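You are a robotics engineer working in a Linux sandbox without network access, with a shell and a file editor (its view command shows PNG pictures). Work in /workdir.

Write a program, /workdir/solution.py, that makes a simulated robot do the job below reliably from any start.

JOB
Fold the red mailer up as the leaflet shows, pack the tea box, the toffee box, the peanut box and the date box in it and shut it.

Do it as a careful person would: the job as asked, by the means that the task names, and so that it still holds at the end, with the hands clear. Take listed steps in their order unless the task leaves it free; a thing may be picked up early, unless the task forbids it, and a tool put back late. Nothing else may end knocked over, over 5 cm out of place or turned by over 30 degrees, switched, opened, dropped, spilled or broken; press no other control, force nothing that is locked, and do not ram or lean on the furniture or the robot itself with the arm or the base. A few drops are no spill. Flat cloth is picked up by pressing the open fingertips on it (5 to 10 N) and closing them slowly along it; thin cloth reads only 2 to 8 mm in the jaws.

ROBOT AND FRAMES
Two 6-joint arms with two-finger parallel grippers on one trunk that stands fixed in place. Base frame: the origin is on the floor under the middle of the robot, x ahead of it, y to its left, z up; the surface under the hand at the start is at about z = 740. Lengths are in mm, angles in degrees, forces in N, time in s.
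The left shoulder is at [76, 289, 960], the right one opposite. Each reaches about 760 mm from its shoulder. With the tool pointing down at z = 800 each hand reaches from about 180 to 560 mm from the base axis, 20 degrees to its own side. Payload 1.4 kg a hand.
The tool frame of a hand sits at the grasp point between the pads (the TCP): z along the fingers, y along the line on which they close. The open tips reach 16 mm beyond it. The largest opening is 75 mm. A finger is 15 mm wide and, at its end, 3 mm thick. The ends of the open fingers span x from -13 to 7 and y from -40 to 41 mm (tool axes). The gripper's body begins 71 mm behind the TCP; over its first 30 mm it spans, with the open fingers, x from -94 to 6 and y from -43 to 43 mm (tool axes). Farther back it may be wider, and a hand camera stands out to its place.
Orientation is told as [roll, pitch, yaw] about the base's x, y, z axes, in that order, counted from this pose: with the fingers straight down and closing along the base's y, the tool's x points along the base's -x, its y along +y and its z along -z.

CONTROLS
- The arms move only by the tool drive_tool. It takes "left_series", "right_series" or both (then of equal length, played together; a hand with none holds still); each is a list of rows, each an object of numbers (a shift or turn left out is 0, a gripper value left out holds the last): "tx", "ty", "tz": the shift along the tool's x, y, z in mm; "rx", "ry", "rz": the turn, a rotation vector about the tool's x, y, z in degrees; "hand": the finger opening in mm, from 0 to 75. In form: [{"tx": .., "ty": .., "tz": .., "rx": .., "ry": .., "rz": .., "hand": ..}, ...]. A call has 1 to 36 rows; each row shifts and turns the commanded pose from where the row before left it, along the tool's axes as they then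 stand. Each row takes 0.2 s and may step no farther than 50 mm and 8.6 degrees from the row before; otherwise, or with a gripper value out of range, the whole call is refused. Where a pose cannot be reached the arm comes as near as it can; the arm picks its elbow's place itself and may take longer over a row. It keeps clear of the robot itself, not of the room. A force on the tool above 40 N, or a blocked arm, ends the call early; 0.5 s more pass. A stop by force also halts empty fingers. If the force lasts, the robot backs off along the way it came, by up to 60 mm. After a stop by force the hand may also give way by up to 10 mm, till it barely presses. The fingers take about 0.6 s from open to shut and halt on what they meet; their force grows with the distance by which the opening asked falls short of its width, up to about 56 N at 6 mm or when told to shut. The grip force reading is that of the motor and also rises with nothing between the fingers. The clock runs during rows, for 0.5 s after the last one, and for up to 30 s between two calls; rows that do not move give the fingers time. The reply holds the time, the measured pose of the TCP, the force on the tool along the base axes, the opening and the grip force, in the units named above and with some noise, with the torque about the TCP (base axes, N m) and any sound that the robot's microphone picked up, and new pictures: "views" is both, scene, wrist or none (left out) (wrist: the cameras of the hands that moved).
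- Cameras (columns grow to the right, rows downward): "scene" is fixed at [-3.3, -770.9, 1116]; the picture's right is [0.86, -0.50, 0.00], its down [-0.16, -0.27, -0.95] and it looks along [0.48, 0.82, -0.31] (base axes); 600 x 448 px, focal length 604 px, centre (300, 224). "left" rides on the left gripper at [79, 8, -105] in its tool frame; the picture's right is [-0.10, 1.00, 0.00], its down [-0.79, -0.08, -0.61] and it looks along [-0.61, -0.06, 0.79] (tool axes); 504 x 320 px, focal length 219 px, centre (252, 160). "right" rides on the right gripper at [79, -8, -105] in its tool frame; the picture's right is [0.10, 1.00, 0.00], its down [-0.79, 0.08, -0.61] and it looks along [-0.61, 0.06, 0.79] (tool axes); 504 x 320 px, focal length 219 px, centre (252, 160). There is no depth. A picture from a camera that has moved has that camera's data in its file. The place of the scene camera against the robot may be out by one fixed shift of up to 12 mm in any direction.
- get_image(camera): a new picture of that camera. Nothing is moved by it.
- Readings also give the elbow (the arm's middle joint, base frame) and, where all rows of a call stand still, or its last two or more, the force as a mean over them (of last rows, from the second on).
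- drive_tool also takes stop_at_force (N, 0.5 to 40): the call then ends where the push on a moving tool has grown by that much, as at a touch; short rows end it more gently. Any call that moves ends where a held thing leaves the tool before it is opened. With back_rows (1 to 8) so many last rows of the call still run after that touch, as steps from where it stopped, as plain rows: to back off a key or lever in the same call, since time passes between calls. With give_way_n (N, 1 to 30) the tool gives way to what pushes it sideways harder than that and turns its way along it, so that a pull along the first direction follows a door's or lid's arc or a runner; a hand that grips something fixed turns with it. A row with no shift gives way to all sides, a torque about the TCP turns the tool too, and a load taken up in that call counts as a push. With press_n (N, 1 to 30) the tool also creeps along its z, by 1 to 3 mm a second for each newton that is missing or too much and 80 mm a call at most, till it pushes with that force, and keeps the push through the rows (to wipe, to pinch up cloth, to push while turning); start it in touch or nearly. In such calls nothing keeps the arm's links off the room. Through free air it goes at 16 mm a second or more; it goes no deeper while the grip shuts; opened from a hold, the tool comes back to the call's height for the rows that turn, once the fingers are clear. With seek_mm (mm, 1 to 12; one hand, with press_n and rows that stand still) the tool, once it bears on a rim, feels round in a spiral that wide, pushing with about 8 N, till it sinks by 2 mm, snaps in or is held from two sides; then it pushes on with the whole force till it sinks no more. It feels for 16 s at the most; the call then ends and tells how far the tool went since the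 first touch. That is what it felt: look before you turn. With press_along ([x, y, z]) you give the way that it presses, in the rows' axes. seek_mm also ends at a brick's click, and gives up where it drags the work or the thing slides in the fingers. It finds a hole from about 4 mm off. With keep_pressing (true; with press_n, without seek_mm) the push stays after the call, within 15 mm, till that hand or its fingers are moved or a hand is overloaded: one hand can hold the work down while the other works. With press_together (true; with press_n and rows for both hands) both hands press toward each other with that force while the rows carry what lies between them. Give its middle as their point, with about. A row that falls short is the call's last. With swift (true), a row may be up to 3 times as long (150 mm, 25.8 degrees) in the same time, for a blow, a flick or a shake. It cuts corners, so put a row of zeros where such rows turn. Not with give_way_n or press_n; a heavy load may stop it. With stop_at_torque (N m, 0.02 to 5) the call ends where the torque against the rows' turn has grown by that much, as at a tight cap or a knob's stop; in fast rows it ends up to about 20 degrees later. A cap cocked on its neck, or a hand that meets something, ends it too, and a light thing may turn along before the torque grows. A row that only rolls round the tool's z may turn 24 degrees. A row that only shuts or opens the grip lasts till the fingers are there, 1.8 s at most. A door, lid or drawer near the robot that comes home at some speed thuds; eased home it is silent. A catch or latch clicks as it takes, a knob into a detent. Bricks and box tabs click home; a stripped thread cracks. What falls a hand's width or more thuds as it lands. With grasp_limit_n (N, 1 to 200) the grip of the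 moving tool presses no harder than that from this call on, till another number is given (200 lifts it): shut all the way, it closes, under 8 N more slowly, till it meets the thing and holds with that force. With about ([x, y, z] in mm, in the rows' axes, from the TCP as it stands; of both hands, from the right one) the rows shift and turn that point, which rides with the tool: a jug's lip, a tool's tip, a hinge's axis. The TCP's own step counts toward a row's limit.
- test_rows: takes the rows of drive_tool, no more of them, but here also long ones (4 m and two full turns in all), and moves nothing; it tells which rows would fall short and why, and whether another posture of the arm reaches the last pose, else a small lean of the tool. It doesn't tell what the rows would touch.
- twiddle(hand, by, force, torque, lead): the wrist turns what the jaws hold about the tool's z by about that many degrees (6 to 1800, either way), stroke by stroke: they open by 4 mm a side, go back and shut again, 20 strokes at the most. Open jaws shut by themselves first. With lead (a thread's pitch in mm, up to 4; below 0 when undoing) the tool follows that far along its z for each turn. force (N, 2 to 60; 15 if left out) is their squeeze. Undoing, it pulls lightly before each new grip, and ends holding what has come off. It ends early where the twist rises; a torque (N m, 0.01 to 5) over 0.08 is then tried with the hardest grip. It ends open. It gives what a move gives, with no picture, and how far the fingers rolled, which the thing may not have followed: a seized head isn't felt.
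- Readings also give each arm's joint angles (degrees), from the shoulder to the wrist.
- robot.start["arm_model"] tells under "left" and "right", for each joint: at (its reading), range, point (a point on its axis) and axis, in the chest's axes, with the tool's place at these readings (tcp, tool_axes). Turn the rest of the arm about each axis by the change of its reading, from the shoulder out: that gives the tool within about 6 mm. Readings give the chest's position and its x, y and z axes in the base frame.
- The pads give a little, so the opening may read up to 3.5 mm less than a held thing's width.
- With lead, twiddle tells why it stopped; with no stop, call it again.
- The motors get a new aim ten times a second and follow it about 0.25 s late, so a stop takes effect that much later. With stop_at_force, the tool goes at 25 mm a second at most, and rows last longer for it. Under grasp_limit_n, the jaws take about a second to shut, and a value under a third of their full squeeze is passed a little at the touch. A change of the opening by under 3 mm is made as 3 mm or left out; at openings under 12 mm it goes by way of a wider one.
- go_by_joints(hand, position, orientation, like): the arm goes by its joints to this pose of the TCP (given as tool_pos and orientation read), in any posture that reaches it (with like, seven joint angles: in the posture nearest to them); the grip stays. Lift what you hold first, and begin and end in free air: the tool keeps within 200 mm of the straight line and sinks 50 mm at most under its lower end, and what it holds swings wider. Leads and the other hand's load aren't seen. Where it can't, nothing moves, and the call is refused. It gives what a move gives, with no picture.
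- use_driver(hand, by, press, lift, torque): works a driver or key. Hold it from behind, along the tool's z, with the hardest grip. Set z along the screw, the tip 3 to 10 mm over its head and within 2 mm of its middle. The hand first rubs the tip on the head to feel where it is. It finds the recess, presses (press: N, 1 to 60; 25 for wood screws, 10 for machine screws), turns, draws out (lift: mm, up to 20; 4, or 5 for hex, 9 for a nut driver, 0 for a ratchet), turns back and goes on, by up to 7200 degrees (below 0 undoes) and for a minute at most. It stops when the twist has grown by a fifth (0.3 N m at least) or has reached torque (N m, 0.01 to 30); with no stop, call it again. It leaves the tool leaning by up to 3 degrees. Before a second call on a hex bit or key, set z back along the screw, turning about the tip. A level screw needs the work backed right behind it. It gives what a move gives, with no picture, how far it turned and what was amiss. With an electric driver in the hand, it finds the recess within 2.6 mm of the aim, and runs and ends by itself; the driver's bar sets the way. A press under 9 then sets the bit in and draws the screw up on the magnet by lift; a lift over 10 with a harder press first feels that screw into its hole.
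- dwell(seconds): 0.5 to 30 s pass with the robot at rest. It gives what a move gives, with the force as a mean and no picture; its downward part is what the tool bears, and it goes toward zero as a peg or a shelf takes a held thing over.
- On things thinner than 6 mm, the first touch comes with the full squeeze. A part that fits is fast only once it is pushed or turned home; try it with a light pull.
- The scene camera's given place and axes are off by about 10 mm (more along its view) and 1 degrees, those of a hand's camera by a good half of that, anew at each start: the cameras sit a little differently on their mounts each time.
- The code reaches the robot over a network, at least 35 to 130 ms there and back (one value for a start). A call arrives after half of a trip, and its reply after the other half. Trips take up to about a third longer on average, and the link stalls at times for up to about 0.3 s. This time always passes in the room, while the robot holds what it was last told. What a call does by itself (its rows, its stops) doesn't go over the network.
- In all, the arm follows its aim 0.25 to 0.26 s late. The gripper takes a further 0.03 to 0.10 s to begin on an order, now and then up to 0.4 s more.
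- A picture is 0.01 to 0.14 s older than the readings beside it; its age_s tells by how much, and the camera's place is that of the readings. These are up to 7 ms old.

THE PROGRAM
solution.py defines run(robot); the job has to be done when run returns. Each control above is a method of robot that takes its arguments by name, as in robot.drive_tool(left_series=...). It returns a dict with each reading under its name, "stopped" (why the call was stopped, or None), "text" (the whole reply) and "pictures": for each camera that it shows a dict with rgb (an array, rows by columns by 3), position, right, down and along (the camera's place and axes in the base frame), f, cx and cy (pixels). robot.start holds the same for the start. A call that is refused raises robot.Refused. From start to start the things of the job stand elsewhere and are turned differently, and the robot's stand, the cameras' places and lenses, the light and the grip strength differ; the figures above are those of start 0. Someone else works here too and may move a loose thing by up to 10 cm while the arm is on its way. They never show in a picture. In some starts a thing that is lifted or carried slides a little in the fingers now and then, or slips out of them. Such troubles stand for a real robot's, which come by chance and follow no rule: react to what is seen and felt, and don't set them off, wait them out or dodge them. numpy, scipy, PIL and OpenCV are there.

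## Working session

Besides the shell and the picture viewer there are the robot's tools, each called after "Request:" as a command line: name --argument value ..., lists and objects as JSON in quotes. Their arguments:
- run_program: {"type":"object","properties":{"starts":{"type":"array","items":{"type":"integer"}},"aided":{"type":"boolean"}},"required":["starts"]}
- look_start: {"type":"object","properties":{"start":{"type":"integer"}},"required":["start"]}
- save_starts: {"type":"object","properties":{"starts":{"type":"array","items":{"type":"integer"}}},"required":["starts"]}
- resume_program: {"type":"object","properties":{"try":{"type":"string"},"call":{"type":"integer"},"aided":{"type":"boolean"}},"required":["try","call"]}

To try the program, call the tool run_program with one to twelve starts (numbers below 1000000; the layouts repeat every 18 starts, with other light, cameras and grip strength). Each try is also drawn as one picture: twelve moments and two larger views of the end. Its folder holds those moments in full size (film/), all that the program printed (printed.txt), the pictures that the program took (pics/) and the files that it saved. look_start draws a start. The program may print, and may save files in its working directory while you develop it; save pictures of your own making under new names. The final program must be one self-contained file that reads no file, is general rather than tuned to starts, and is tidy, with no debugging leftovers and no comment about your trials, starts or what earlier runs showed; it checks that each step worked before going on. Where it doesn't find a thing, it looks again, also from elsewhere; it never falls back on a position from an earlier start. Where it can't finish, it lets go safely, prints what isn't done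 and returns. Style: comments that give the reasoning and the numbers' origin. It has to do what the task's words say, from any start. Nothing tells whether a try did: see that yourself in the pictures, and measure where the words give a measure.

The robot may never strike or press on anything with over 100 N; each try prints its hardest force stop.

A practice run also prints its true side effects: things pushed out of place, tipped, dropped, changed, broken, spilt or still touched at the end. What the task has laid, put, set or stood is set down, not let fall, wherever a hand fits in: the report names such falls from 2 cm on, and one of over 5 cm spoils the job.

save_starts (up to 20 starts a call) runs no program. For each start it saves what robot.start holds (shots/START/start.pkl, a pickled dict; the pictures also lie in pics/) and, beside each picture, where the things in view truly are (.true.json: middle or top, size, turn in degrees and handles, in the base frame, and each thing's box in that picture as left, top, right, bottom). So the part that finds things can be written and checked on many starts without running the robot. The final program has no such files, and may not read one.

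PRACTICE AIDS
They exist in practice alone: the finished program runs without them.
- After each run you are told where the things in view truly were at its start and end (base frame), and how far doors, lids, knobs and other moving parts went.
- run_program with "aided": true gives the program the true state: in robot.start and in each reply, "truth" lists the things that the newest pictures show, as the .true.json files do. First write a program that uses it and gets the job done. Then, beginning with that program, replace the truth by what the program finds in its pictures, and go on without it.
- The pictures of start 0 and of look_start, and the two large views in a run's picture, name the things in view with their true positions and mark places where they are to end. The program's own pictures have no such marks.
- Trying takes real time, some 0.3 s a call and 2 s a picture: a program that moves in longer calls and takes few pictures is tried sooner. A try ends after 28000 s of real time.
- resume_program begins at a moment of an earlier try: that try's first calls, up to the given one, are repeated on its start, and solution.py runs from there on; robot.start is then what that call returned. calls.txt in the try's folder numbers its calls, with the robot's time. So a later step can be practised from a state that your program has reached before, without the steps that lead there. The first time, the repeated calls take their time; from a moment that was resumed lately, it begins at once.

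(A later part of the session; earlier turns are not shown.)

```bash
        """Search the whole table: in the given pictures, then from over the middle and from over both sides."""
        box.lift = 0
        for view in ([None] if pictures else []) + [HOME, Way((0, -330, 210), leaning(-10, 0, 180))]:
            if view:
                self.bench.both(view)
            box.pose = vec(480, 0, 0)
            if self.seen(box, self.rig.pictures() if view else pictures, 660):
                return
        raise Setback(f"the {box.name} isn't in view")

    def room(self, hand, way, obstacles):
        """The least gap of hand and wrist to things, table, trunk and leaflet; a degree to a joint stop counts 3 mm."""
        arm = self.rig.arms[hand]
        leeway = 3 * (arm.leeway(way) - 4)
        if leeway < 0:
            return leeway - 20
        planes, cuts = hand_faces(hand)
        things = np.maximum.reduceat(carry(inverse(way.tool), obstacles) @ planes[:, :3].T + planes[:, 3], cuts, 1)
        body = carry(way.tool, np.vstack(hand_solids(hand, 75)[4:]))
        balls = arm.limbs(arm.motors_for(way))[-9:]
        wrist = np.linalg.norm(balls[:, None] - obstacles[::4], axis=2).min() - 42
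        trunk = [np.maximum(points[:, 0] - 140, points[:, 2] - 893).min() - 25 for points in (body, balls - 38)]
        leaflet = max(670, way.place[0] + 45) - max(body[:, 0].max(), balls[:, 0].max())
        return min(leeway, things.min(), wrist, body[:, 2].min() - TABLE - 4, leaflet, *trunk, 15)

    def route(self, hand, start, end, obstacles):
        """Waypoints from one pose in the air to another: straight, else round the mailer's side, else over it."""
        arm, best = self.rig.arms[hand], (-np.inf, None)
        middle = arm.between(start, end, .5)
        wide, top = middle.by(y=330 * SIGN[hand] - middle.place[1]), TABLE + 250
        for path in ([end], [wide, end], [wide.by(z=70), end], [middle.by(z=top - middle.place[2]), end]):
            room = min(self.room(hand, arm.between(a, b, share), obstacles)
                       for a, b in zip([start] + path, path) for share in np.linspace(.1, .9, 9))
            if room > best[0]:
                best = room, path
            if room > 10:
                break
        return best[1]

    def obstacles(self, box):
        return np.vstack([thing.surface() for thing in (self.mailer, *self.boxes) if thing is not box])

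    def grasps(self, box, grasps):
        """The grasps that a hand can make with 4 mm to spare, as (room, hand, grasp)."""
        obstacles = self.obstacles(box)
        options = [(min(self.room(hand, grasp.carried(box.base).by(z=up), obstacles) for up in (0, 45)), hand, grasp)
                   for hand in SIGN if box.pose[1] * SIGN[hand] > -60 for grasp in grasps]
        return [option for option in options if option[0] > 4]

    def go(self, hand, box, way, **options):
        """Bring one hand to a pose in the air, while the other waits wide of the mailer."""
        obstacles, other = self.obstacles(box), OTHER[hand]
        waiting = Way((400, 330 * SIGN[other], TABLE + 170), reaching(0, 15))
        self.rig.move({h: self.route(h, self.rig.arms[h].goal, goal, obstacles)
                       for h, goal in ((hand, way), (other, waiting))}, **options)

    def pick(self, box, hand, grasp):
        """Grip the box where the hand's own camera finds it, and lift it just over the other boxes."""
        arm, planned = self.rig.arms[hand], box.pose
        self.go(hand, box, grasp.carried(box.base).by(z=45), grips={hand: 75})
        if not self.seen(box, self.rig.pictures(hand), 24):
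            raise Setback(f'the {box.name} is no longer there')
        box.pose[2] = planned[2] + wrap(box.pose[2] - planned[2], 180)
        way = grasp.carried(box.base)
        if self.room(hand, way, self.obstacles(box)) < 0:
            raise Setback(f'the {box.name} lies otherwise than planned')
        self.rig.move({hand: [way.by(z=30), way.by(z=4), way.by(z=-7)]}, mm=12)     # till the tips feel the table
        height = arm.way(arm.motors).place[2] - way.place[2]
        if height > 7:
            raise Setback(f'a finger came down on top of the {box.name}')
        way = way.by(z=height + 2.5)
        self.rig.move({hand: [way]})
        self.rig.move({hand: [way]}, {hand: 0}, wait=6, grasp_limit_n=9)            # light carton: a gentle grip
        self.check_held(box, hand, grasp)
        self.rig.move({hand: [way.by(z=30)]}, mm=15)
        self.check_held(box, hand, grasp)

    def check_held(self, box, hand, grasp):
        if abs(self.rig.arms[hand].opening - abs(grasp.axes[:2, 1]) @ (BOX_WIDTH, BOX_LENGTH)) > 5:
            raise Setback(f"the {box.name} isn't square in the jaws")

    def put(self, hand, way, up):
        """Set the held box down from just above, open the jaws a little and rise."""
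        self.rig.move({hand: [way.by(z=-1.5)]}, mm=8)
        self.rig.move(grips={hand: min(self.rig.arms[hand].opening + 6, 75)}, wait=2)
        self.rig.move({hand: [way.by(z=10), way.by(z=20), way.by(z=up)]}, mm=25)

    def set_aside(self, box):
        """Carry the box to a free spot beside the work, lying the way that it will be packed."""
        options, obstacles, plans = self.grasps(box, GRASPS), self.obstacles(box), []
        if not options:
            return self.drag(box)
        for x, y in grid((400, 480, 440, 520, 360), (345, 390, 435)):
            for rank, (room, hand, grasp) in enumerate(options):
                spot = vec(x, y * SIGN[hand])
                if np.linalg.norm(obstacles[:, :2] - spot, axis=1).min() < 58 or abs(spot[1] - self.table_middle) > 555:
                    continue
                for yaw in (0, 180):
                    way = grasp.carried(on_table(*spot, yaw))
                    merit = min(room, self.room(hand, way, obstacles)) - rank / 8 - y / 20 - (x not in (400, 480))
                    plans.append((merit, hand, grasp, way, vec(*spot, yaw)))
        if not plans:
            raise Setback(f'there is no free spot for the {box.name}')
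        _, hand, grasp, way, pose = max(plans, key=lambda plan: plan[0])
        if self.room(hand, way, obstacles) < 3:
            return self.drag(box)
        self.pick(box, hand, grasp)
        self.go(hand, box, way.by(z=28), mm=30)
        self.check_held(box, hand, grasp)
        self.put(hand, way, 50)
        box.pose = pose
        if not self.seen(box, self.rig.pictures(hand), 24):
            raise Setback(f"the {box.name} isn't where it was put")

    def drag(self, box):
        """Where the jaws can't get round the box, a fingertip on its top slides it toward open table."""
        hand = 'left' if box.pose[1] > 0 else 'right'
        top, obstacles = carry(box.base, BOX_HEIGHT * Z), self.obstacles(box)
        azimuth = atan2(top[1] - 300 * SIGN[hand], top[0] - 60)
        way = max((Way(top, reaching(azimuth + off, tilt)) for tilt in (20, 35, 45, 52) for off in (0, -40, 40)),
                  key=lambda option: self.room(hand, option.by(z=10), obstacles))
        if self.room(hand, way, obstacles) < 0:
            raise Setback(f'the {box.name} is out of reach')
        pull = unit(vec(400, 350 * SIGN[hand], top[2]) - top)
        end = way.by(*(70 * pull))
        self.go(hand, box, way.by(z=25), grips={hand: 14})
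        self.rig.move({hand: [way, way.by(force=-4 * Z), way.by(force=1.7 * pull - 4 * Z),
                              end.by(force=1.7 * pull - 4 * Z), end, end.by(z=35)]}, mm=8)
        self.rig.move(grips={hand: 75})
        if not self.seen(box, self.rig.pictures(hand), 100):
            raise Setback(f'the {box.name} is lost from view')

    def in_the_way(self, box):
        """Whether the blank on its way to the work pose, or the hands at work there, would meet the box."""
        shift = carry(on_table(*WORK_POSE), BLANK_MIDDLE) - carry(self.mailer.base, BLANK_MIDDLE) - 10 * X
        swept = self.mailer.surface()[:, None] + np.linspace(0, 1, 12)[:, None] * shift
        return abs(box.pose[1]) < ASIDE or np.linalg.norm(swept[..., :2] - box.pose[:2], axis=2).min() < 42

    def pack(self, box):
        """Put the box in the next free slot; if it lies badly for that, only lay it right."""
        taken = [carry(inverse(self.mailer.base), other.base[:3, 3]) for other in self.boxes if other.lift]
        free = [slot for slot in SLOTS if all(np.linalg.norm(slot[0] - place) > 22 for place in taken)]
        place, held = min(free, key=lambda slot: -3 * slot[0][0] - slot[0][1] * np.sign(box.pose[1]))
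        options = self.grasps(box, [held.carried(turned) for turned in TURNS[:2]])
        if not options:
            return self.set_aside(box)
        _, hand, grasp = max(options, key=lambda option: option[0])
        self.pick(box, hand, grasp)
        gate = held.by(-10, 190 * SIGN[hand], 30)
        self.go(hand, box, gate.carried(self.mailer.base), mm=30)
        self.bench.look()
        over = held.by(min(place[0], 12), place[1], 80)         # 16 mm over the walls
        path = gate.by(z=50), over, held.by(*place[:2], 50), held.by(*place[:2], 28)
        self.rig.move({hand: [way.carried(self.mailer.base) for way in path]}, mm=25)
        self.check_held(box, hand, grasp)
        self.put(hand, held.by(*place).carried(self.mailer.base), 50)
        self.rig.move({hand: [way.carried(self.mailer.base) for way in (over, Way((-25, place[1], 100), reaching(0, 18)))]},
                      {hand: 75})
        box.pose, box.lift = np.r_[carry(self.mailer.base, place)[:2], self.mailer.pose[2]], 3
        seen = self.seen(box, self.rig.pictures(hand), 24)
        self.rig.move({hand: [Way((-25, 200 * SIGN[hand], 110), reaching(0, 18)).carried(self.mailer.base)]})
        if not seen:
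            raise Setback(f"the {box.name} isn't seen in the mailer")


E
cat > 6_folds.py <<'E'
# ------------------------------------------------------------------------------------------------------- the folds
# A crease is elastic for some 15 degrees, then yields at about 0.22 N m for 180 mm of its length, and springs back to
# about 0.6 x (the greatest angle - 20). So whatever is to stand square is first bent to some 150 degrees. The hands'
# leans are those that keep gripper, camera and wrist clear of the card, of the table and of each other.

class Hinge:
    """A crease through `point`; its plate reaches `outward` and folds toward `inward`."""

    def __init__(self, point, outward, inward=Z):
        self.point, self.outward, self.inward = vec(*point), outward, inward

    def turn(self, angle):
        return turn(np.cross(self.outward, self.inward) * angle)

    def at(self, angle, radius, y=0, behind=1.5):
        """A point `radius` from the crease and `behind` the middle of the card."""
        return self.point + self.turn(angle) @ (self.outward * radius - self.inward * behind) + y * Y

    def force(self, angle, folding, edgewise=0):
        return self.turn(angle) @ (folding * self.inward - edgewise * self.outward)


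FRONT, BACK, LID = Hinge((-51.5, 0, 1.5), -X), Hinge((51.5, 0, 1.5), X), Hinge((51.5, 0, 62.4), Z, -X)
WALL, LID_DEPTH = 60.3, 99.6
BESIDE = Way((-20, -195, 110), leaning(-10, -30, -130))         # from here a hand gets at all of its own side
ON_SIDE_WALL = Way((-8, 154, 3), pointing(heading(-103) * sin(28) - Z * cos(28), heading(-103)))


def pad_edge(axes, toward, opening):
    """The end of that finger's pad which faces `toward`."""
    return vec(7, -np.sign(axes[:, 1] @ toward) * opening / 2, 16)


def press(side, spot, opening=0, **meanwhile):
    """The holding hand presses the card on the table. Returns its waypoint for a given sideways force."""
    def holding(x=0, y=0):
        return spot.by(force=(x, y, -22))                       # friction from this outweighs the folding forces

    side.move(hold=[spot.by(z=100), spot.by(z=40), spot.by(z=10)], hold_grip=opening, **meanwhile)
    side.move(hold=[spot.by(z=-3), holding()], mm=10)
    return holding


def pinch(side, y, z, **meanwhile):
    """The holding hand pinches the upright front wall and pushes it down. Returns its waypoint as press does."""
    spot = Way((-51.5, y, z), leaning(0, 42, 90))

    def holding(x=0, y=0):
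        return spot.by(force=(x, y, -16))

    side.move(hold=[spot.by(0, 130, 110), spot.by(0, 60, 80), spot.by(0, 25, 42), spot], hold_grip=36, **meanwhile)
    side.move(hold=spot, hold_grip=0, grasp_limit_n=25, wait=4)
    if not 1 < side.rig.arms[side.other].opening < 8:
        raise Setback("the front wall isn't between the fingers")
    side.move(hold=holding())
    return holding


def unpinch(side, holding):
    spot = holding().by()
    side.move(hold=spot)
    side.move(hold_grip=30, wait=2)
    side.move(hold=[spot.by(0, 30, 45), spot.by(0, 130, 90)])
    side.bench.both(HOME)


def catch_edge(side, way, toward):
    """Set the pad on the table 8 mm short of a card's edge and slide it up to it. Returns how far off it was."""
    short = way.by(*(-8 * toward))
    side.move([short.by(z=8), short.by(z=2), short.by(z=-5)], mm=8)
    z = side.tip()[2]
    side.move([short.by(z=z, force=toward - 3 * Z), way.by(*(3 * toward + z * Z), force=2.5 * toward - 3 * Z)], mm=5)
    off = side.tip() - way.place
    return (off @ toward) * toward + max(off[2], -4) * Z        # lower only where the card overhangs the table


def under_front(angle, edgewise=0, folding=0):
    """The shut fingers' slanted back under the front wall's edge, which slides along it."""
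    return Way(FRONT.at(angle, WALL, -55) + (-3, 0, -14), leaning(-10, -30, -90), FRONT.force(angle, folding, edgewise))


def lift_front(side):
    """No finger gets under flat card, so a pad pushed against the edge lifts it by friction. That leaves a gap,
    through which the shut fingers raise it farther."""
    axes = turn(-12 * Y) @ reaching(90, 27)
    edge = Way((-111.8, -14, 0), axes, tip=pad_edge(axes, X, 30))
    holding = press(side, Way((-12, 10, 3), leaning(17, 32, 120)),
                    work=[edge.by(-8, -110, 110), edge.by(-8, -40, 60), edge.by(-8, 0, 30)], grip=30)
    off = catch_edge(side, edge, X)

    def at(angle, edgewise, folding=3.5, radius=WALL):
        return Way(off + FRONT.at(angle, radius, -14, 1), axes,
                   FRONT.force(angle, folding * min(1, angle / 12), edgewise), edge.tip)

    side.move(edge.by(*off, force=(8, 0, -2)), holding(-4), mm=6)
    side.move([at(angle, 8) for angle in range(5, 46, 8)], holding(-5), mm=6, wait=8)
    side.move([at(30, 6), at(22, 2, 0), at(22, 0, 0, 72)], holding(), mm=20)
    gap = under_front(15).by(*off).by(z=1.5)
    side.move(gap.by(-30, 0, 35), grip=0)
    side.move([gap.by(-16), gap.by(force=1.5 * X)], mm=12)
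    side.move([under_front(angle, np.interp(angle, (20, 70), (3, 1)), 3.5).carried(frame(origin=off))
               for angle in (25, 40, 55, 70, 84)], holding(-4), mm=8)
    side.move([under_front(60, 1, 1), under_front(36), under_front(36).by(-8, -30, 40)], holding(), mm=20)
    side.expect(front=(35, 0, 70))
    spot = holding().by()
    side.move(under_front(36).by(20, -120, 100), [spot, spot.by(z=5), spot.by(0, 30, 80)], mm=25)
    side.bench.both(HOME)


def lift_back(side):
    """Lift back wall and lid as one, by the slanted edge of the lid's wing: pushed toward the holding finger, that
    doesn't turn the blank. A first lift leaves a gap, and the second goes with the finger under the card."""
    inward = heading(160.4)
    low, high = turn(6 * heading(70.4)) @ reaching(70.4, 42), reaching(90, 45)
    edge = Way((196, -105, 0), low, tip=pad_edge(low, inward, 50))
    spot = Way((8, 20, 3), leaning(-17, 8, 90))
    to_holder = unit((spot.place - edge.place) * (1, 1, 0))
    holding = press(side, spot, work=[edge.by(-80, -80, 130), edge.by(0, -20, 60), edge.by(*(30 * Z - 8 * inward))], grip=50)
    off = catch_edge(side, edge, inward)

    def at(angle, edgewise=6, under=0, folding=1.7):
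        late = np.interp(angle, (25, 70), (0, 1))
        place = BACK.at(angle, 144.5 - 19.5 * late * bool(under), -105) - under * (1 - late) * Z
        axes = low @ turn(turn_vector(low.T @ high) * np.clip((angle - 10) / 85, 0, 1))
        return Way(off + place, axes, BACK.turn(angle) @ (edgewise * to_holder + folding * min(1, angle / 10) * Z), edge.tip)

    side.move(edge.by(*off, force=6 * to_holder - 2 * Z), holding(*(-3 * to_holder[:2])), mm=6)
    side.move([at(angle) for angle in (5, 15, 25, 34)], mm=14, wait=8)
    side.move([at(25), at(18), at(14).by(), at(14).by(*(-12 * inward))], holding(), mm=20)
    side.move([edge.by(*(off - 12 * inward + 3 * Z)), edge.by(*(off + 3 * Z), force=5 * to_holder)], mm=10)
    side.move([at(angle, np.interp(angle, (25, 70), (5, 0)), 14) for angle in (10, 25, 35, 45, 60, 75, 86, 97)], mm=12)
    side.rig.dwell(5)
    free = at(45, 0, 1, 0)
    side.move([at(80, 0, 1), at(60, 0, 1, 0), free, free.by(0, -60, 20)], mm=25)
    side.expect(back=(46, 0, 75))
    side.move(free.by(-20, -110, 40), [spot, spot.by(z=5), spot.by(-10, 10, 60), spot.by(-10, 60, 90)], mm=25)
    side.bench.both(HOME)


def leave_side_wall(side):
    side.move(BESIDE, [ON_SIDE_WALL, ON_SIDE_WALL.by(z=5), ON_SIDE_WALL.by(0, 20, 80)], mm=30)
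    side.bench.both(HOME)


def crease_back(side):
    """Fold the back wall far over the floor, pushing on the lid just above the wall, so that it comes back upright."""
    def axes(angle):
        share = np.clip((angle - 60) / 80, 0, 1)
        return leaning(-5 + 10 * share, -40 + 20 * share, -82 - 30 * share)

    def at(angle, folding=2, inboard=None, drag=0):
        inboard = np.clip((angle - 100) / 35, 0, 1) if inboard is None else inboard
        return Way(BACK.at(angle, 122 - 42 * inboard, -102 + 36 * inboard, 4), axes(angle),
                   BACK.force(angle, folding, drag) + drag * Y)

    def at_edge(angle, edgewise=3):
        return Way(BACK.at(angle, 148, -102) + (2, 0, -20), axes(angle), BACK.force(angle, 1.5, edgewise))

    now = min(side.angle('back'), 66)
    start = at_edge(now)
    press(side, ON_SIDE_WALL, 60, work=[start.by(-30, -110, 70), start.by(18, -45, 25), start.by(18)], grip=0)
    side.move([start.by(force=-2 * X), at_edge(max(now, 60)), at_edge(72, 2), at(90), at(102)], mm=14)
    side.move([at(angle, 2.5, drag=2) for angle in (115, 128, 138)], mm=9)
    side.move([at(148, 5), at(156, 7), at(158, 9)], mm=5)
    side.rig.dwell(5)
    free = at(72, 0, 0)
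    side.move([at(140), at(120, 1, .8, -1), at(100, .5, .3, -.5), at(88, 0, 0), free, free.by(0, -80, 20)], mm=20)
    side.expect(back=(86, 30, 110), lid=(8, -5, 30))
    leave_side_wall(side)


def crease_front(side):
    """Fold the front wall far over the floor, so that it comes back upright."""
    def at(angle, folding):
        share = np.clip((angle - 90) / 60, 0, 1)
        return Way(FRONT.at(angle, 47, -55, 4), leaning(-10 + 2 * share, -30 + 15 * share, -90 - 10 * share),
                   FRONT.force(angle, folding))

    now = min(side.angle('front'), 70)
    start = under_front(now)
    press(side, ON_SIDE_WALL, 60, work=[start.by(20, -110, 80), start.by(-14, -20, 35), start.by(-14)], grip=0)
    side.move([start.by(force=X), under_front(max(now, 65), 1, 2), under_front(80, 1, 3.5)], mm=12)
    side.move([at(angle, 4.5) for angle in (100, 115, 130)], mm=9)
    side.move([at(145, 8), at(155, 11), at(158, 14)], mm=5)
    side.rig.dwell(5)
    side.move([at(140, 4), at(120, 2), at(100, 1), at(72, 0), at(72, 0).by(-5, -60, 40)], mm=20)
    side.expect(front=(86, 20, 110))
    leave_side_wall(side)


def fold_ear(side, front):
    """Sweep an ear round to 150 degrees, low down, where the wall that bears it is stiff."""
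    hinge = Hinge((FRONT if front else BACK).at(82, 11.5, -90, 0), -Y, X if front else -X)
    leans = (((-22, -11, 10), (-35, -46, -42), (-85, -76, -80)) if front
             else ((2, -24, -43), (-43, -38, -46), (-195, -203, -214)))

    def at(angle, folding=1.8, behind=6):
        return Way(hinge.at(angle, 36, behind=behind), leaning(*(np.interp(angle, (0, 70, 150), lean) for lean in leans)),
                   hinge.force(angle, folding))

    start = at(0, 0, 24)
    side.move([BESIDE, start.by(0, -50, 45), start.by(0, -35, 5), start], grip=0)
    side.move([at(angle) for angle in (0, 20, 40, 60, 80, 100, 120, 135, 150)], mm=7)
    side.rig.dwell(3)
    side.move([at(130, 1), at(110, .5), at(90, 0), at(70, 0), at(70, 0).by(0, -40, 30)], mm=10)
    side.expect(**{'front_ear' if front else 'back_ear': (87, -20, 125)})


def straighten_walls(side):
    """Folding the ears leans their walls outward: push them upright again."""
    def front(angle, folding=0):
        return Way(FRONT.at(angle, 48, -70, 5), leaning(-10, -30, -90), FRONT.force(angle, folding))

    def back(angle, folding=0):
        return Way(BACK.at(angle, 122, -102, 4), leaning(0, -38, -90), BACK.force(angle, folding))

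    side.move([front(50).by(0, -80, 20), front(50), front(70), front(92, 1)], mm=20, grip=0)
    side.move([front(70), front(55), front(55).by(0, -110, 30)], mm=15)
    side.move([back(56).by(-60, -80), back(56).by(0, -70, 10), back(56).by(0, -40), back(56)])
    side.move([back(72), back(94, 1)], mm=20)
    side.move([back(78), back(66), back(66).by(0, -80, 10)], mm=15)
    side.expect(front=(86, 60, 105), back=(87, 60, 105))


def fold_ears(side):
    press(side, ON_SIDE_WALL, 60, work=BESIDE, grip=0)
    for name in ('back ear', 'front ear'):
        if side.angle(name) < 70:
            fold_ear(side, name == 'front ear')
    straighten_walls(side)
    leave_side_wall(side)


def on_inner_wall(outer, ridge, inner, radius, x, behind):
    """A point of the right inner wall for these hinge angles, and the directions along that wall and into it."""
    def along(angle):
        return vec(0, -cos(angle), sin(angle))

    total = outer + ridge + inner
    top = vec(x, -93.25, 1.5) + 61.15 * along(outer) + 6.7 * along(outer + ridge)
    return top + radius * along(total) - behind * along(total + 90), along(total), along(total + 90)


def fold_side(side):
    """Lift the side's edge, raise the outer wall, roll the inner wall over the ears and lock its tab in the floor."""
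    axes = turn(12 * X) @ reaching(0, 25)
    edge = Way((-24, -218, 0), axes, tip=pad_edge(axes, Y, 40))
    other_is_up = side.mailer.angles[side.other + ' outer'] > 45
    holding = pinch(side, *((36, 36) if other_is_up else (46, 34)), work=[BESIDE.by(y=-30), edge.by(0, -8, 30)], grip=40)
    off = catch_edge(side, edge, Y)

    def lifting(angle, edgewise, folding=2):
        place, along, into = on_inner_wall(0, angle / 2, angle / 2, 57, -24, 1)
        return Way(off + place, axes, folding * min(1, angle / 20) * into - edgewise * along, edge.tip)

    side.move(edge.by(*off, force=(0, 4.5, -2)), holding(0, -2), mm=6)
    side.move([lifting(angle, np.interp(angle, (5, 20), (4.5, 7))) for angle in (5, 10, 20, 30, 40, 50, 60)],
              holding(0, -4), mm=6, wait=3)
    side.move([lifting(45, 4), lifting(30, 1, 0), lifting(25, 0, 0).by(y=-15)], holding(), mm=8)
    off = off * (0, 0, 1)

    def at(outer, ridge, inner, radius, opening, folding, lean_y=-3, under=0, lean_x=-35, pull=0):
        """The finger nearer the tray's middle works the inner wall: by its back till that is level, then by its pad."""
        place, along, into = on_inner_wall(outer, ridge, inner, radius, -8, 2.5)
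        axes = leaning(lean_x, lean_y, 180)
        return Way(off + place + under * axes[:, 2], axes, folding * into + pull * along,
                   (7, opening / 2 + 2.5 * (ridge + inner < 90), 16))

    gap = at(0, 5, 15, 57, 0, 0, -45, 16, -20)
    side.move([gap.by(0, -30, 15), gap.by(0, -20), gap.by(0, 3, force=Y)], grip=0, mm=15)
    side.move([at(10, 8, 20, 57, 0, 1, -45, 16, -20), at(25, 10, 26, 50, 0, 1, -42, 16, -22),
               at(45, 12, 28, 30, 0, 1.2, -30, 0, -26), at(70, 12, 28, 18, 0, 1.5, -18, 0, -30),
               at(90, 12, 28, 14, 0, 2, -8)], mm=11)
    side.move(at(91, 16, 30, 14, 46, 2), grip=46, wait=3)       # the other finger goes outside the outer wall
    for ridge, inner, radius, opening, folding, lean, pull in (
            (30, 35, 22, 46, 3, -3, 1.5), (50, 38, 22, 46, 3, -3, 2), (70, 40, 22, 46, 3, -3, 2), (90, 40, 22, 46, 3, -3, 3),
            (100, 47, 26, 40, 3, 0, 3), (97, 60, 36, 34, 2, 3, 3), (96, 65, 46, 32, 1.8, 5, 3), (96, 65, 42, 32, 1.8, 5, -1)):
        side.move(at(90, ridge, inner, radius, opening, folding, lean, pull=pull), grip=opening, mm=6, grasp_limit_n=20)
    clicks = side.rig.clicks
    shut = at(90, 70, 110, 42, 10, 0, 5)
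    side.move(shut, grip=0, wait=5, mm=2)
    for lean in (9, 13, 17):                                    # rocking the shut jaws shears the inner wall down
        side.move(at(90, 70, 110, 42, 10, 0, lean, pull=8), wait=2)
    side.move(grip=0, grasp_limit_n=6, wait=4)
    side.move(at(90, 90, 90, 42, 30, 0, 10), grip=30, wait=3)
    side.move([shut.by(-35, -8, 60)], mm=20)
    side.expect(outer=(90, 0, 93), ridge=(84, 0, 96), inner=(96, 0, 120))
    side.mailer.angles.update({'front': 90, 'back': 89, side.plate('front ear'): 90, side.plate('back ear'): 90})
    side.move(Way((-40, -190, 120), leaning(-20, -20, -150)), grasp_limit_n=25)
    unpinch(side, holding)
    if side.rig.clicks == clicks:
        raise Setback(f"the {side.hand} wall's tab didn't click")


def crease_tuck(side):
    """Grip the tuck from the side and turn it over, with the lid leaning back so that only this crease yields."""
    def at(angle, lid=0, push=0):
        hinge = Hinge(LID.at(lid, LID_DEPTH, behind=0), Z, -X)
        return Way(hinge.at(angle + lid, 30, -52, 0), hinge.turn(angle + lid) @ reaching(90, 60), push * X)

    start = at(side.angle('tuck'), side.angle('lid') + side.angle('back') - 90)
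    holding = pinch(side, 36, 36, work=[start.by(-20, -140, 30), start.by(0, -90, 30), start.by(0, -45, 25), start], grip=40)
    side.move(start, grip=0, grasp_limit_n=35, wait=4)
    if not 1 < side.rig.arms[side.hand].opening < 8:
        raise Setback("the tuck isn't between the fingers")
    for angle, lid in ((25, 0), (50, -6), (80, -18), (110, -34)):
        side.move([at(angle - 12, lid * .75, 3), at(angle, lid, 3.5)], degrees=5, mm=8)
    side.rig.dwell(2)
    side.move([at(80, -15, 1), at(52)], mm=10)
    side.move(grip=30, wait=2)
    side.move([at(52).by(-20, -50, 16), at(52).by(-20, -130, 16)])
    side.expect(lid=(-4, -30, 30), tuck=(52, -10, 90))
    unpinch(side, holding)


def crease_wing(side):
    """Sweep the wing round with one finger, then squeeze it flat on the lid between both."""
    axes = reaching(90, 75)

    def at(angle, opening, folding=0, behind=2.5):
        hinge = Hinge((51.5 - 3.3 * folding * max(0, cos(angle)), -82, 110), -Y, -X)    # the lid gives 3.3 mm per N
        return Way(hinge.at(angle, 40, behind=behind), axes, hinge.force(angle, folding),
                   (2, -np.sign(axes[0, 1]) * (opening / 2 + 2.5 * (angle < 80)), 16))

    start = at(0, 0, behind=20)
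    holding = pinch(side, 36, 36, work=[start.by(-40, -90, 70), start.by(0, -60, 10), start], grip=0)
    side.move([at(angle, 0, 3.5) for angle in (0, 12, 25, 40, 55)], mm=6)
    side.move(at(70, 62, 3), grip=62, wait=3)
    for angle, opening in ((90, 62), (110, 60), (130, 52), (145, 42)):
        side.move(at(angle, opening, 3), grip=opening, mm=6, grasp_limit_n=15)
    side.move(at(172, 8), grip=0, wait=10, mm=3)
    squeezed = side.rig.arms[side.hand].opening
    side.move(at(130, 50), grip=50, mm=5)
    side.move([at(110, 62), at(95, 62), at(80, 62), at(80, 62).by(y=-50)], grip=62, mm=8)
    side.expect(lid=(-3, -30, 30), wing=(91, 60, 130) if 4.5 < squeezed < 14 else (20, -10, 110), tuck=(50, 20, 80))
    side.move(Way((0, -220, 150), leaning(-5, -40, -90)))
    unpinch(side, holding)


def shut_lid(side):
    """Bend the tuck under with one finger, straddle lid and tuck, and swing them down so that the tuck enters behind
    the front wall. The wings, square to the lid, slide in along the side walls."""
    def at(lid, tuck, tilt, opening, force=(0, 0, 0)):
        """With a tuck angle the front finger is placed on the tuck, without one the rear finger on the lid."""
        axes = turn(-tilt * Y) @ leaning(0, -42, -90)
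        front = -np.sign(axes[0, 1]) * opening / 2
        if tuck is None:
            return Way(LID.at(lid, 67), axes, force, (7, -front, 16))
        return Way(Hinge(LID.at(lid, LID_DEPTH, behind=0), Z, -X).at(lid + tuck, 39), axes, force, (7, front, 16))

    start = at(side.angle('lid') + side.angle('back') - 90, side.angle('tuck'), 0, 60)
    side.move([start.by(0, -130, 25), start.by(6, -70, 20), start.by(6, 0, 16), start], HOME.by(y=-40).mirrored(), grip=60)
    for lid, tuck, tilt, opening, force in ((6, 65, 0, 60, (0, 0, -4)), (8, 85, 0, 60, (.3, 0, -4)),
                                            (8, 102, -5, 56, (.7, 0, -4.5)), (10, 120, -10, 50, (1, 0, -4.5))):
        side.move(at(lid, tuck, tilt, opening, force), grip=opening, mm=6, grasp_limit_n=20)
    side.move(at(12, None, -8, 38, -4.5 * Z), grip=38, mm=4, wait=3)
    for lid in (22, 32, 42, 50, 56):
        side.move(at(lid, None, lid - 20, 38, (-.3, 0, np.interp(lid, (20, 50), (-4.5, -3.2)))), mm=6)
    for lid, tilt, opening, push in ((63, 32, 38, 3), (70, 22, 38, 3), (77, 14, 50, 4), (85, 14, 56, 5),
                                     (90, 14, 56, 8), (90, 14, 56, 14)):
        side.move(at(lid, None, tilt, opening, -push * Z), grip=opening, mm=4)
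    end = at(90, None, 14, 56)
    side.move([end, end.by(z=10)], mm=4)
    side.move([end.by(z=60), end.by(0, -120, 100)])
    side.mailer.angles['tuck'] = 90
    side.expect(lid=(90, -10, 94), tuck=(90, 30, 110))
    side.bench.both(HOME)


E
cat > 7_job.py <<'E'
# --------------------------------------------------------------------------------------------------------- the job

class Job:
    """The steps in the leaflet's order. Each is repeated until the cameras show that it is done."""

    def __init__(self, robot):
        self.bench = Bench(robot)
        self.mailer, self.packer, self.calibrated = self.bench.mailer, None, False
        self.left, self.right = Side(self.bench, 'left'), Side(self.bench, 'right')

    def survey(self):
        self.bench.rig.find_commands()
        pictures = self.bench.survey(TOUR[2::2])
        packer = Packer(self.bench)
        for box in packer.boxes:
            packer.find(box, pictures)
        self.packer = packer

    def calibrate(self):
        self.bench.survey(TOUR)
        self.calibrated = True

    def in_place(self):
        return all(abs(self.mailer.pose[:2] - WORK_POSE[:2]) < 7) and abs(wrap(self.mailer.pose[2])) < 2.5

    def with_box(self, action, boxes):
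        """Do something with the nearest of these boxes; if that goes wrong, find it anew."""
        box = min(boxes, key=lambda box: box.pose[0])
        try:
            action(box)
        except Setback as setback:
            print(f'Looking for the {box.name} again: {setback}')
            self.bench.withdraw()
            self.packer.find(box)

    def steps(self):
        """(what, action, test that it is done, most tries)"""
        left, right, boxes = self.left, self.right, self.bench.boxes

        def fold(action, side):
            return lambda: (action(side), self.bench.look())

        def in_the_way():
            return [box for box in boxes if self.packer.in_the_way(box)]

        def loose():
            return [box for box in boxes if not box.lift]

        def ears_in(side):
            return lambda: min(side.angle('front ear'), side.angle('back ear')) > 70

        def locked(side):
            return lambda: side.angle('outer') > 84 and side.angle('ridge') + side.angle('inner') > 165

        def past(side, name, angle):
            return lambda: side.angle(name) > angle

        return [
            ('find the mailer and the boxes', self.survey, lambda: self.packer, 3),
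            ('make room', lambda: self.with_box(self.packer.set_aside, in_the_way()), lambda: not in_the_way(), 12),
            ('lay the blank straight', fold(Bench.slide_blank, self.bench), self.in_place, 8),
            ('calibrate the arms', self.calibrate, lambda: self.calibrated, 3),
            ('lift the front wall', fold(lift_front, right), past(right, 'front', 24), 3),
            ('lift the back wall', fold(lift_back, right), past(right, 'back', 32), 3),
            ('stand the back wall up', fold(crease_back, right), past(right, 'back', 78), 3),
            ('stand the front wall up', fold(crease_front, right), past(right, 'front', 78), 3),
            ('fold the right ears in', fold(fold_ears, right), ears_in(right), 3),
            ('fold the left ears in', fold(fold_ears, left), ears_in(left), 3),
            ('roll and lock the left wall', fold(fold_side, left), locked(left), 1),
            ('roll and lock the right wall', fold(fold_side, right), locked(right), 1),
            ('pack the four boxes', lambda: self.with_box(self.packer.pack, loose()), lambda: not loose(), 12),
            ('fold the tuck in', fold(crease_tuck, right), past(right, 'tuck', 35), 3),
            ('fold the right wing in', fold(crease_wing, right), past(right, 'wing', 80), 3),
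            ('fold the left wing in', fold(crease_wing, left), past(left, 'wing', 80), 3),
            ('shut the lid', fold(shut_lid, left), past(left, 'lid', 86), 1)]

    def achieve(self, what, action, done, tries):
        for _ in range(tries):
            if done():
                return
            try:
                action()
            except Setback as setback:
                print(f'Trying to {what}: {setback}')
                self.bench.withdraw()
                if self.packer:
                    self.bench.look()
        if not done():
            raise GiveUp(f"it didn't work in {tries} tries")


def run(robot):
    job = Job(robot)
    steps = job.steps()
    for number, step in enumerate(steps):
        try:
            job.achieve(*step)
        except (GiveUp, Setback) as reason:
            print(f'Giving up: {reason}. Not done: ' + '; '.join(what for what, *_ in steps[number:]) + '.')
            return
    print('The mailer is folded, packed and shut.')
E
df -h /workdir | tail -1; ls ../runs/045_start0/pics | head -8; head -12 ../runs/045_start0/calls.txt | cut -c1-150; tail -4 ../runs/044_start17/calls.txt | cut -c1-100; ls ../runs/044_start17/pics
```

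```text
/dev/vda        252G  1.9G   80G   3% /
000_left.json
000_left.png
000_right.json
000_right.png
000_scene.json
000_scene.png
003_left.json
003_left.png
1 2.6 s drive_tool
2 4.9 s drive_tool
3 8.8 s drive_tool
4 10.7 s drive_tool
5 12.9 s drive_tool
6 15.1 s drive_tool
7 17.0 s drive_tool
8 19.0 s drive_tool
9 21.2 s drive_tool
10 23.8 s drive_tool
11 26.3 s drive_tool
12 28.5 s drive_tool
241 474.7 s drive_tool
242 481.1 s drive_tool
243 482.9 s drive_tool
244 482.9 s get_image
214_scene.json
214_scene.png
294_scene.json
294_scene.png
```

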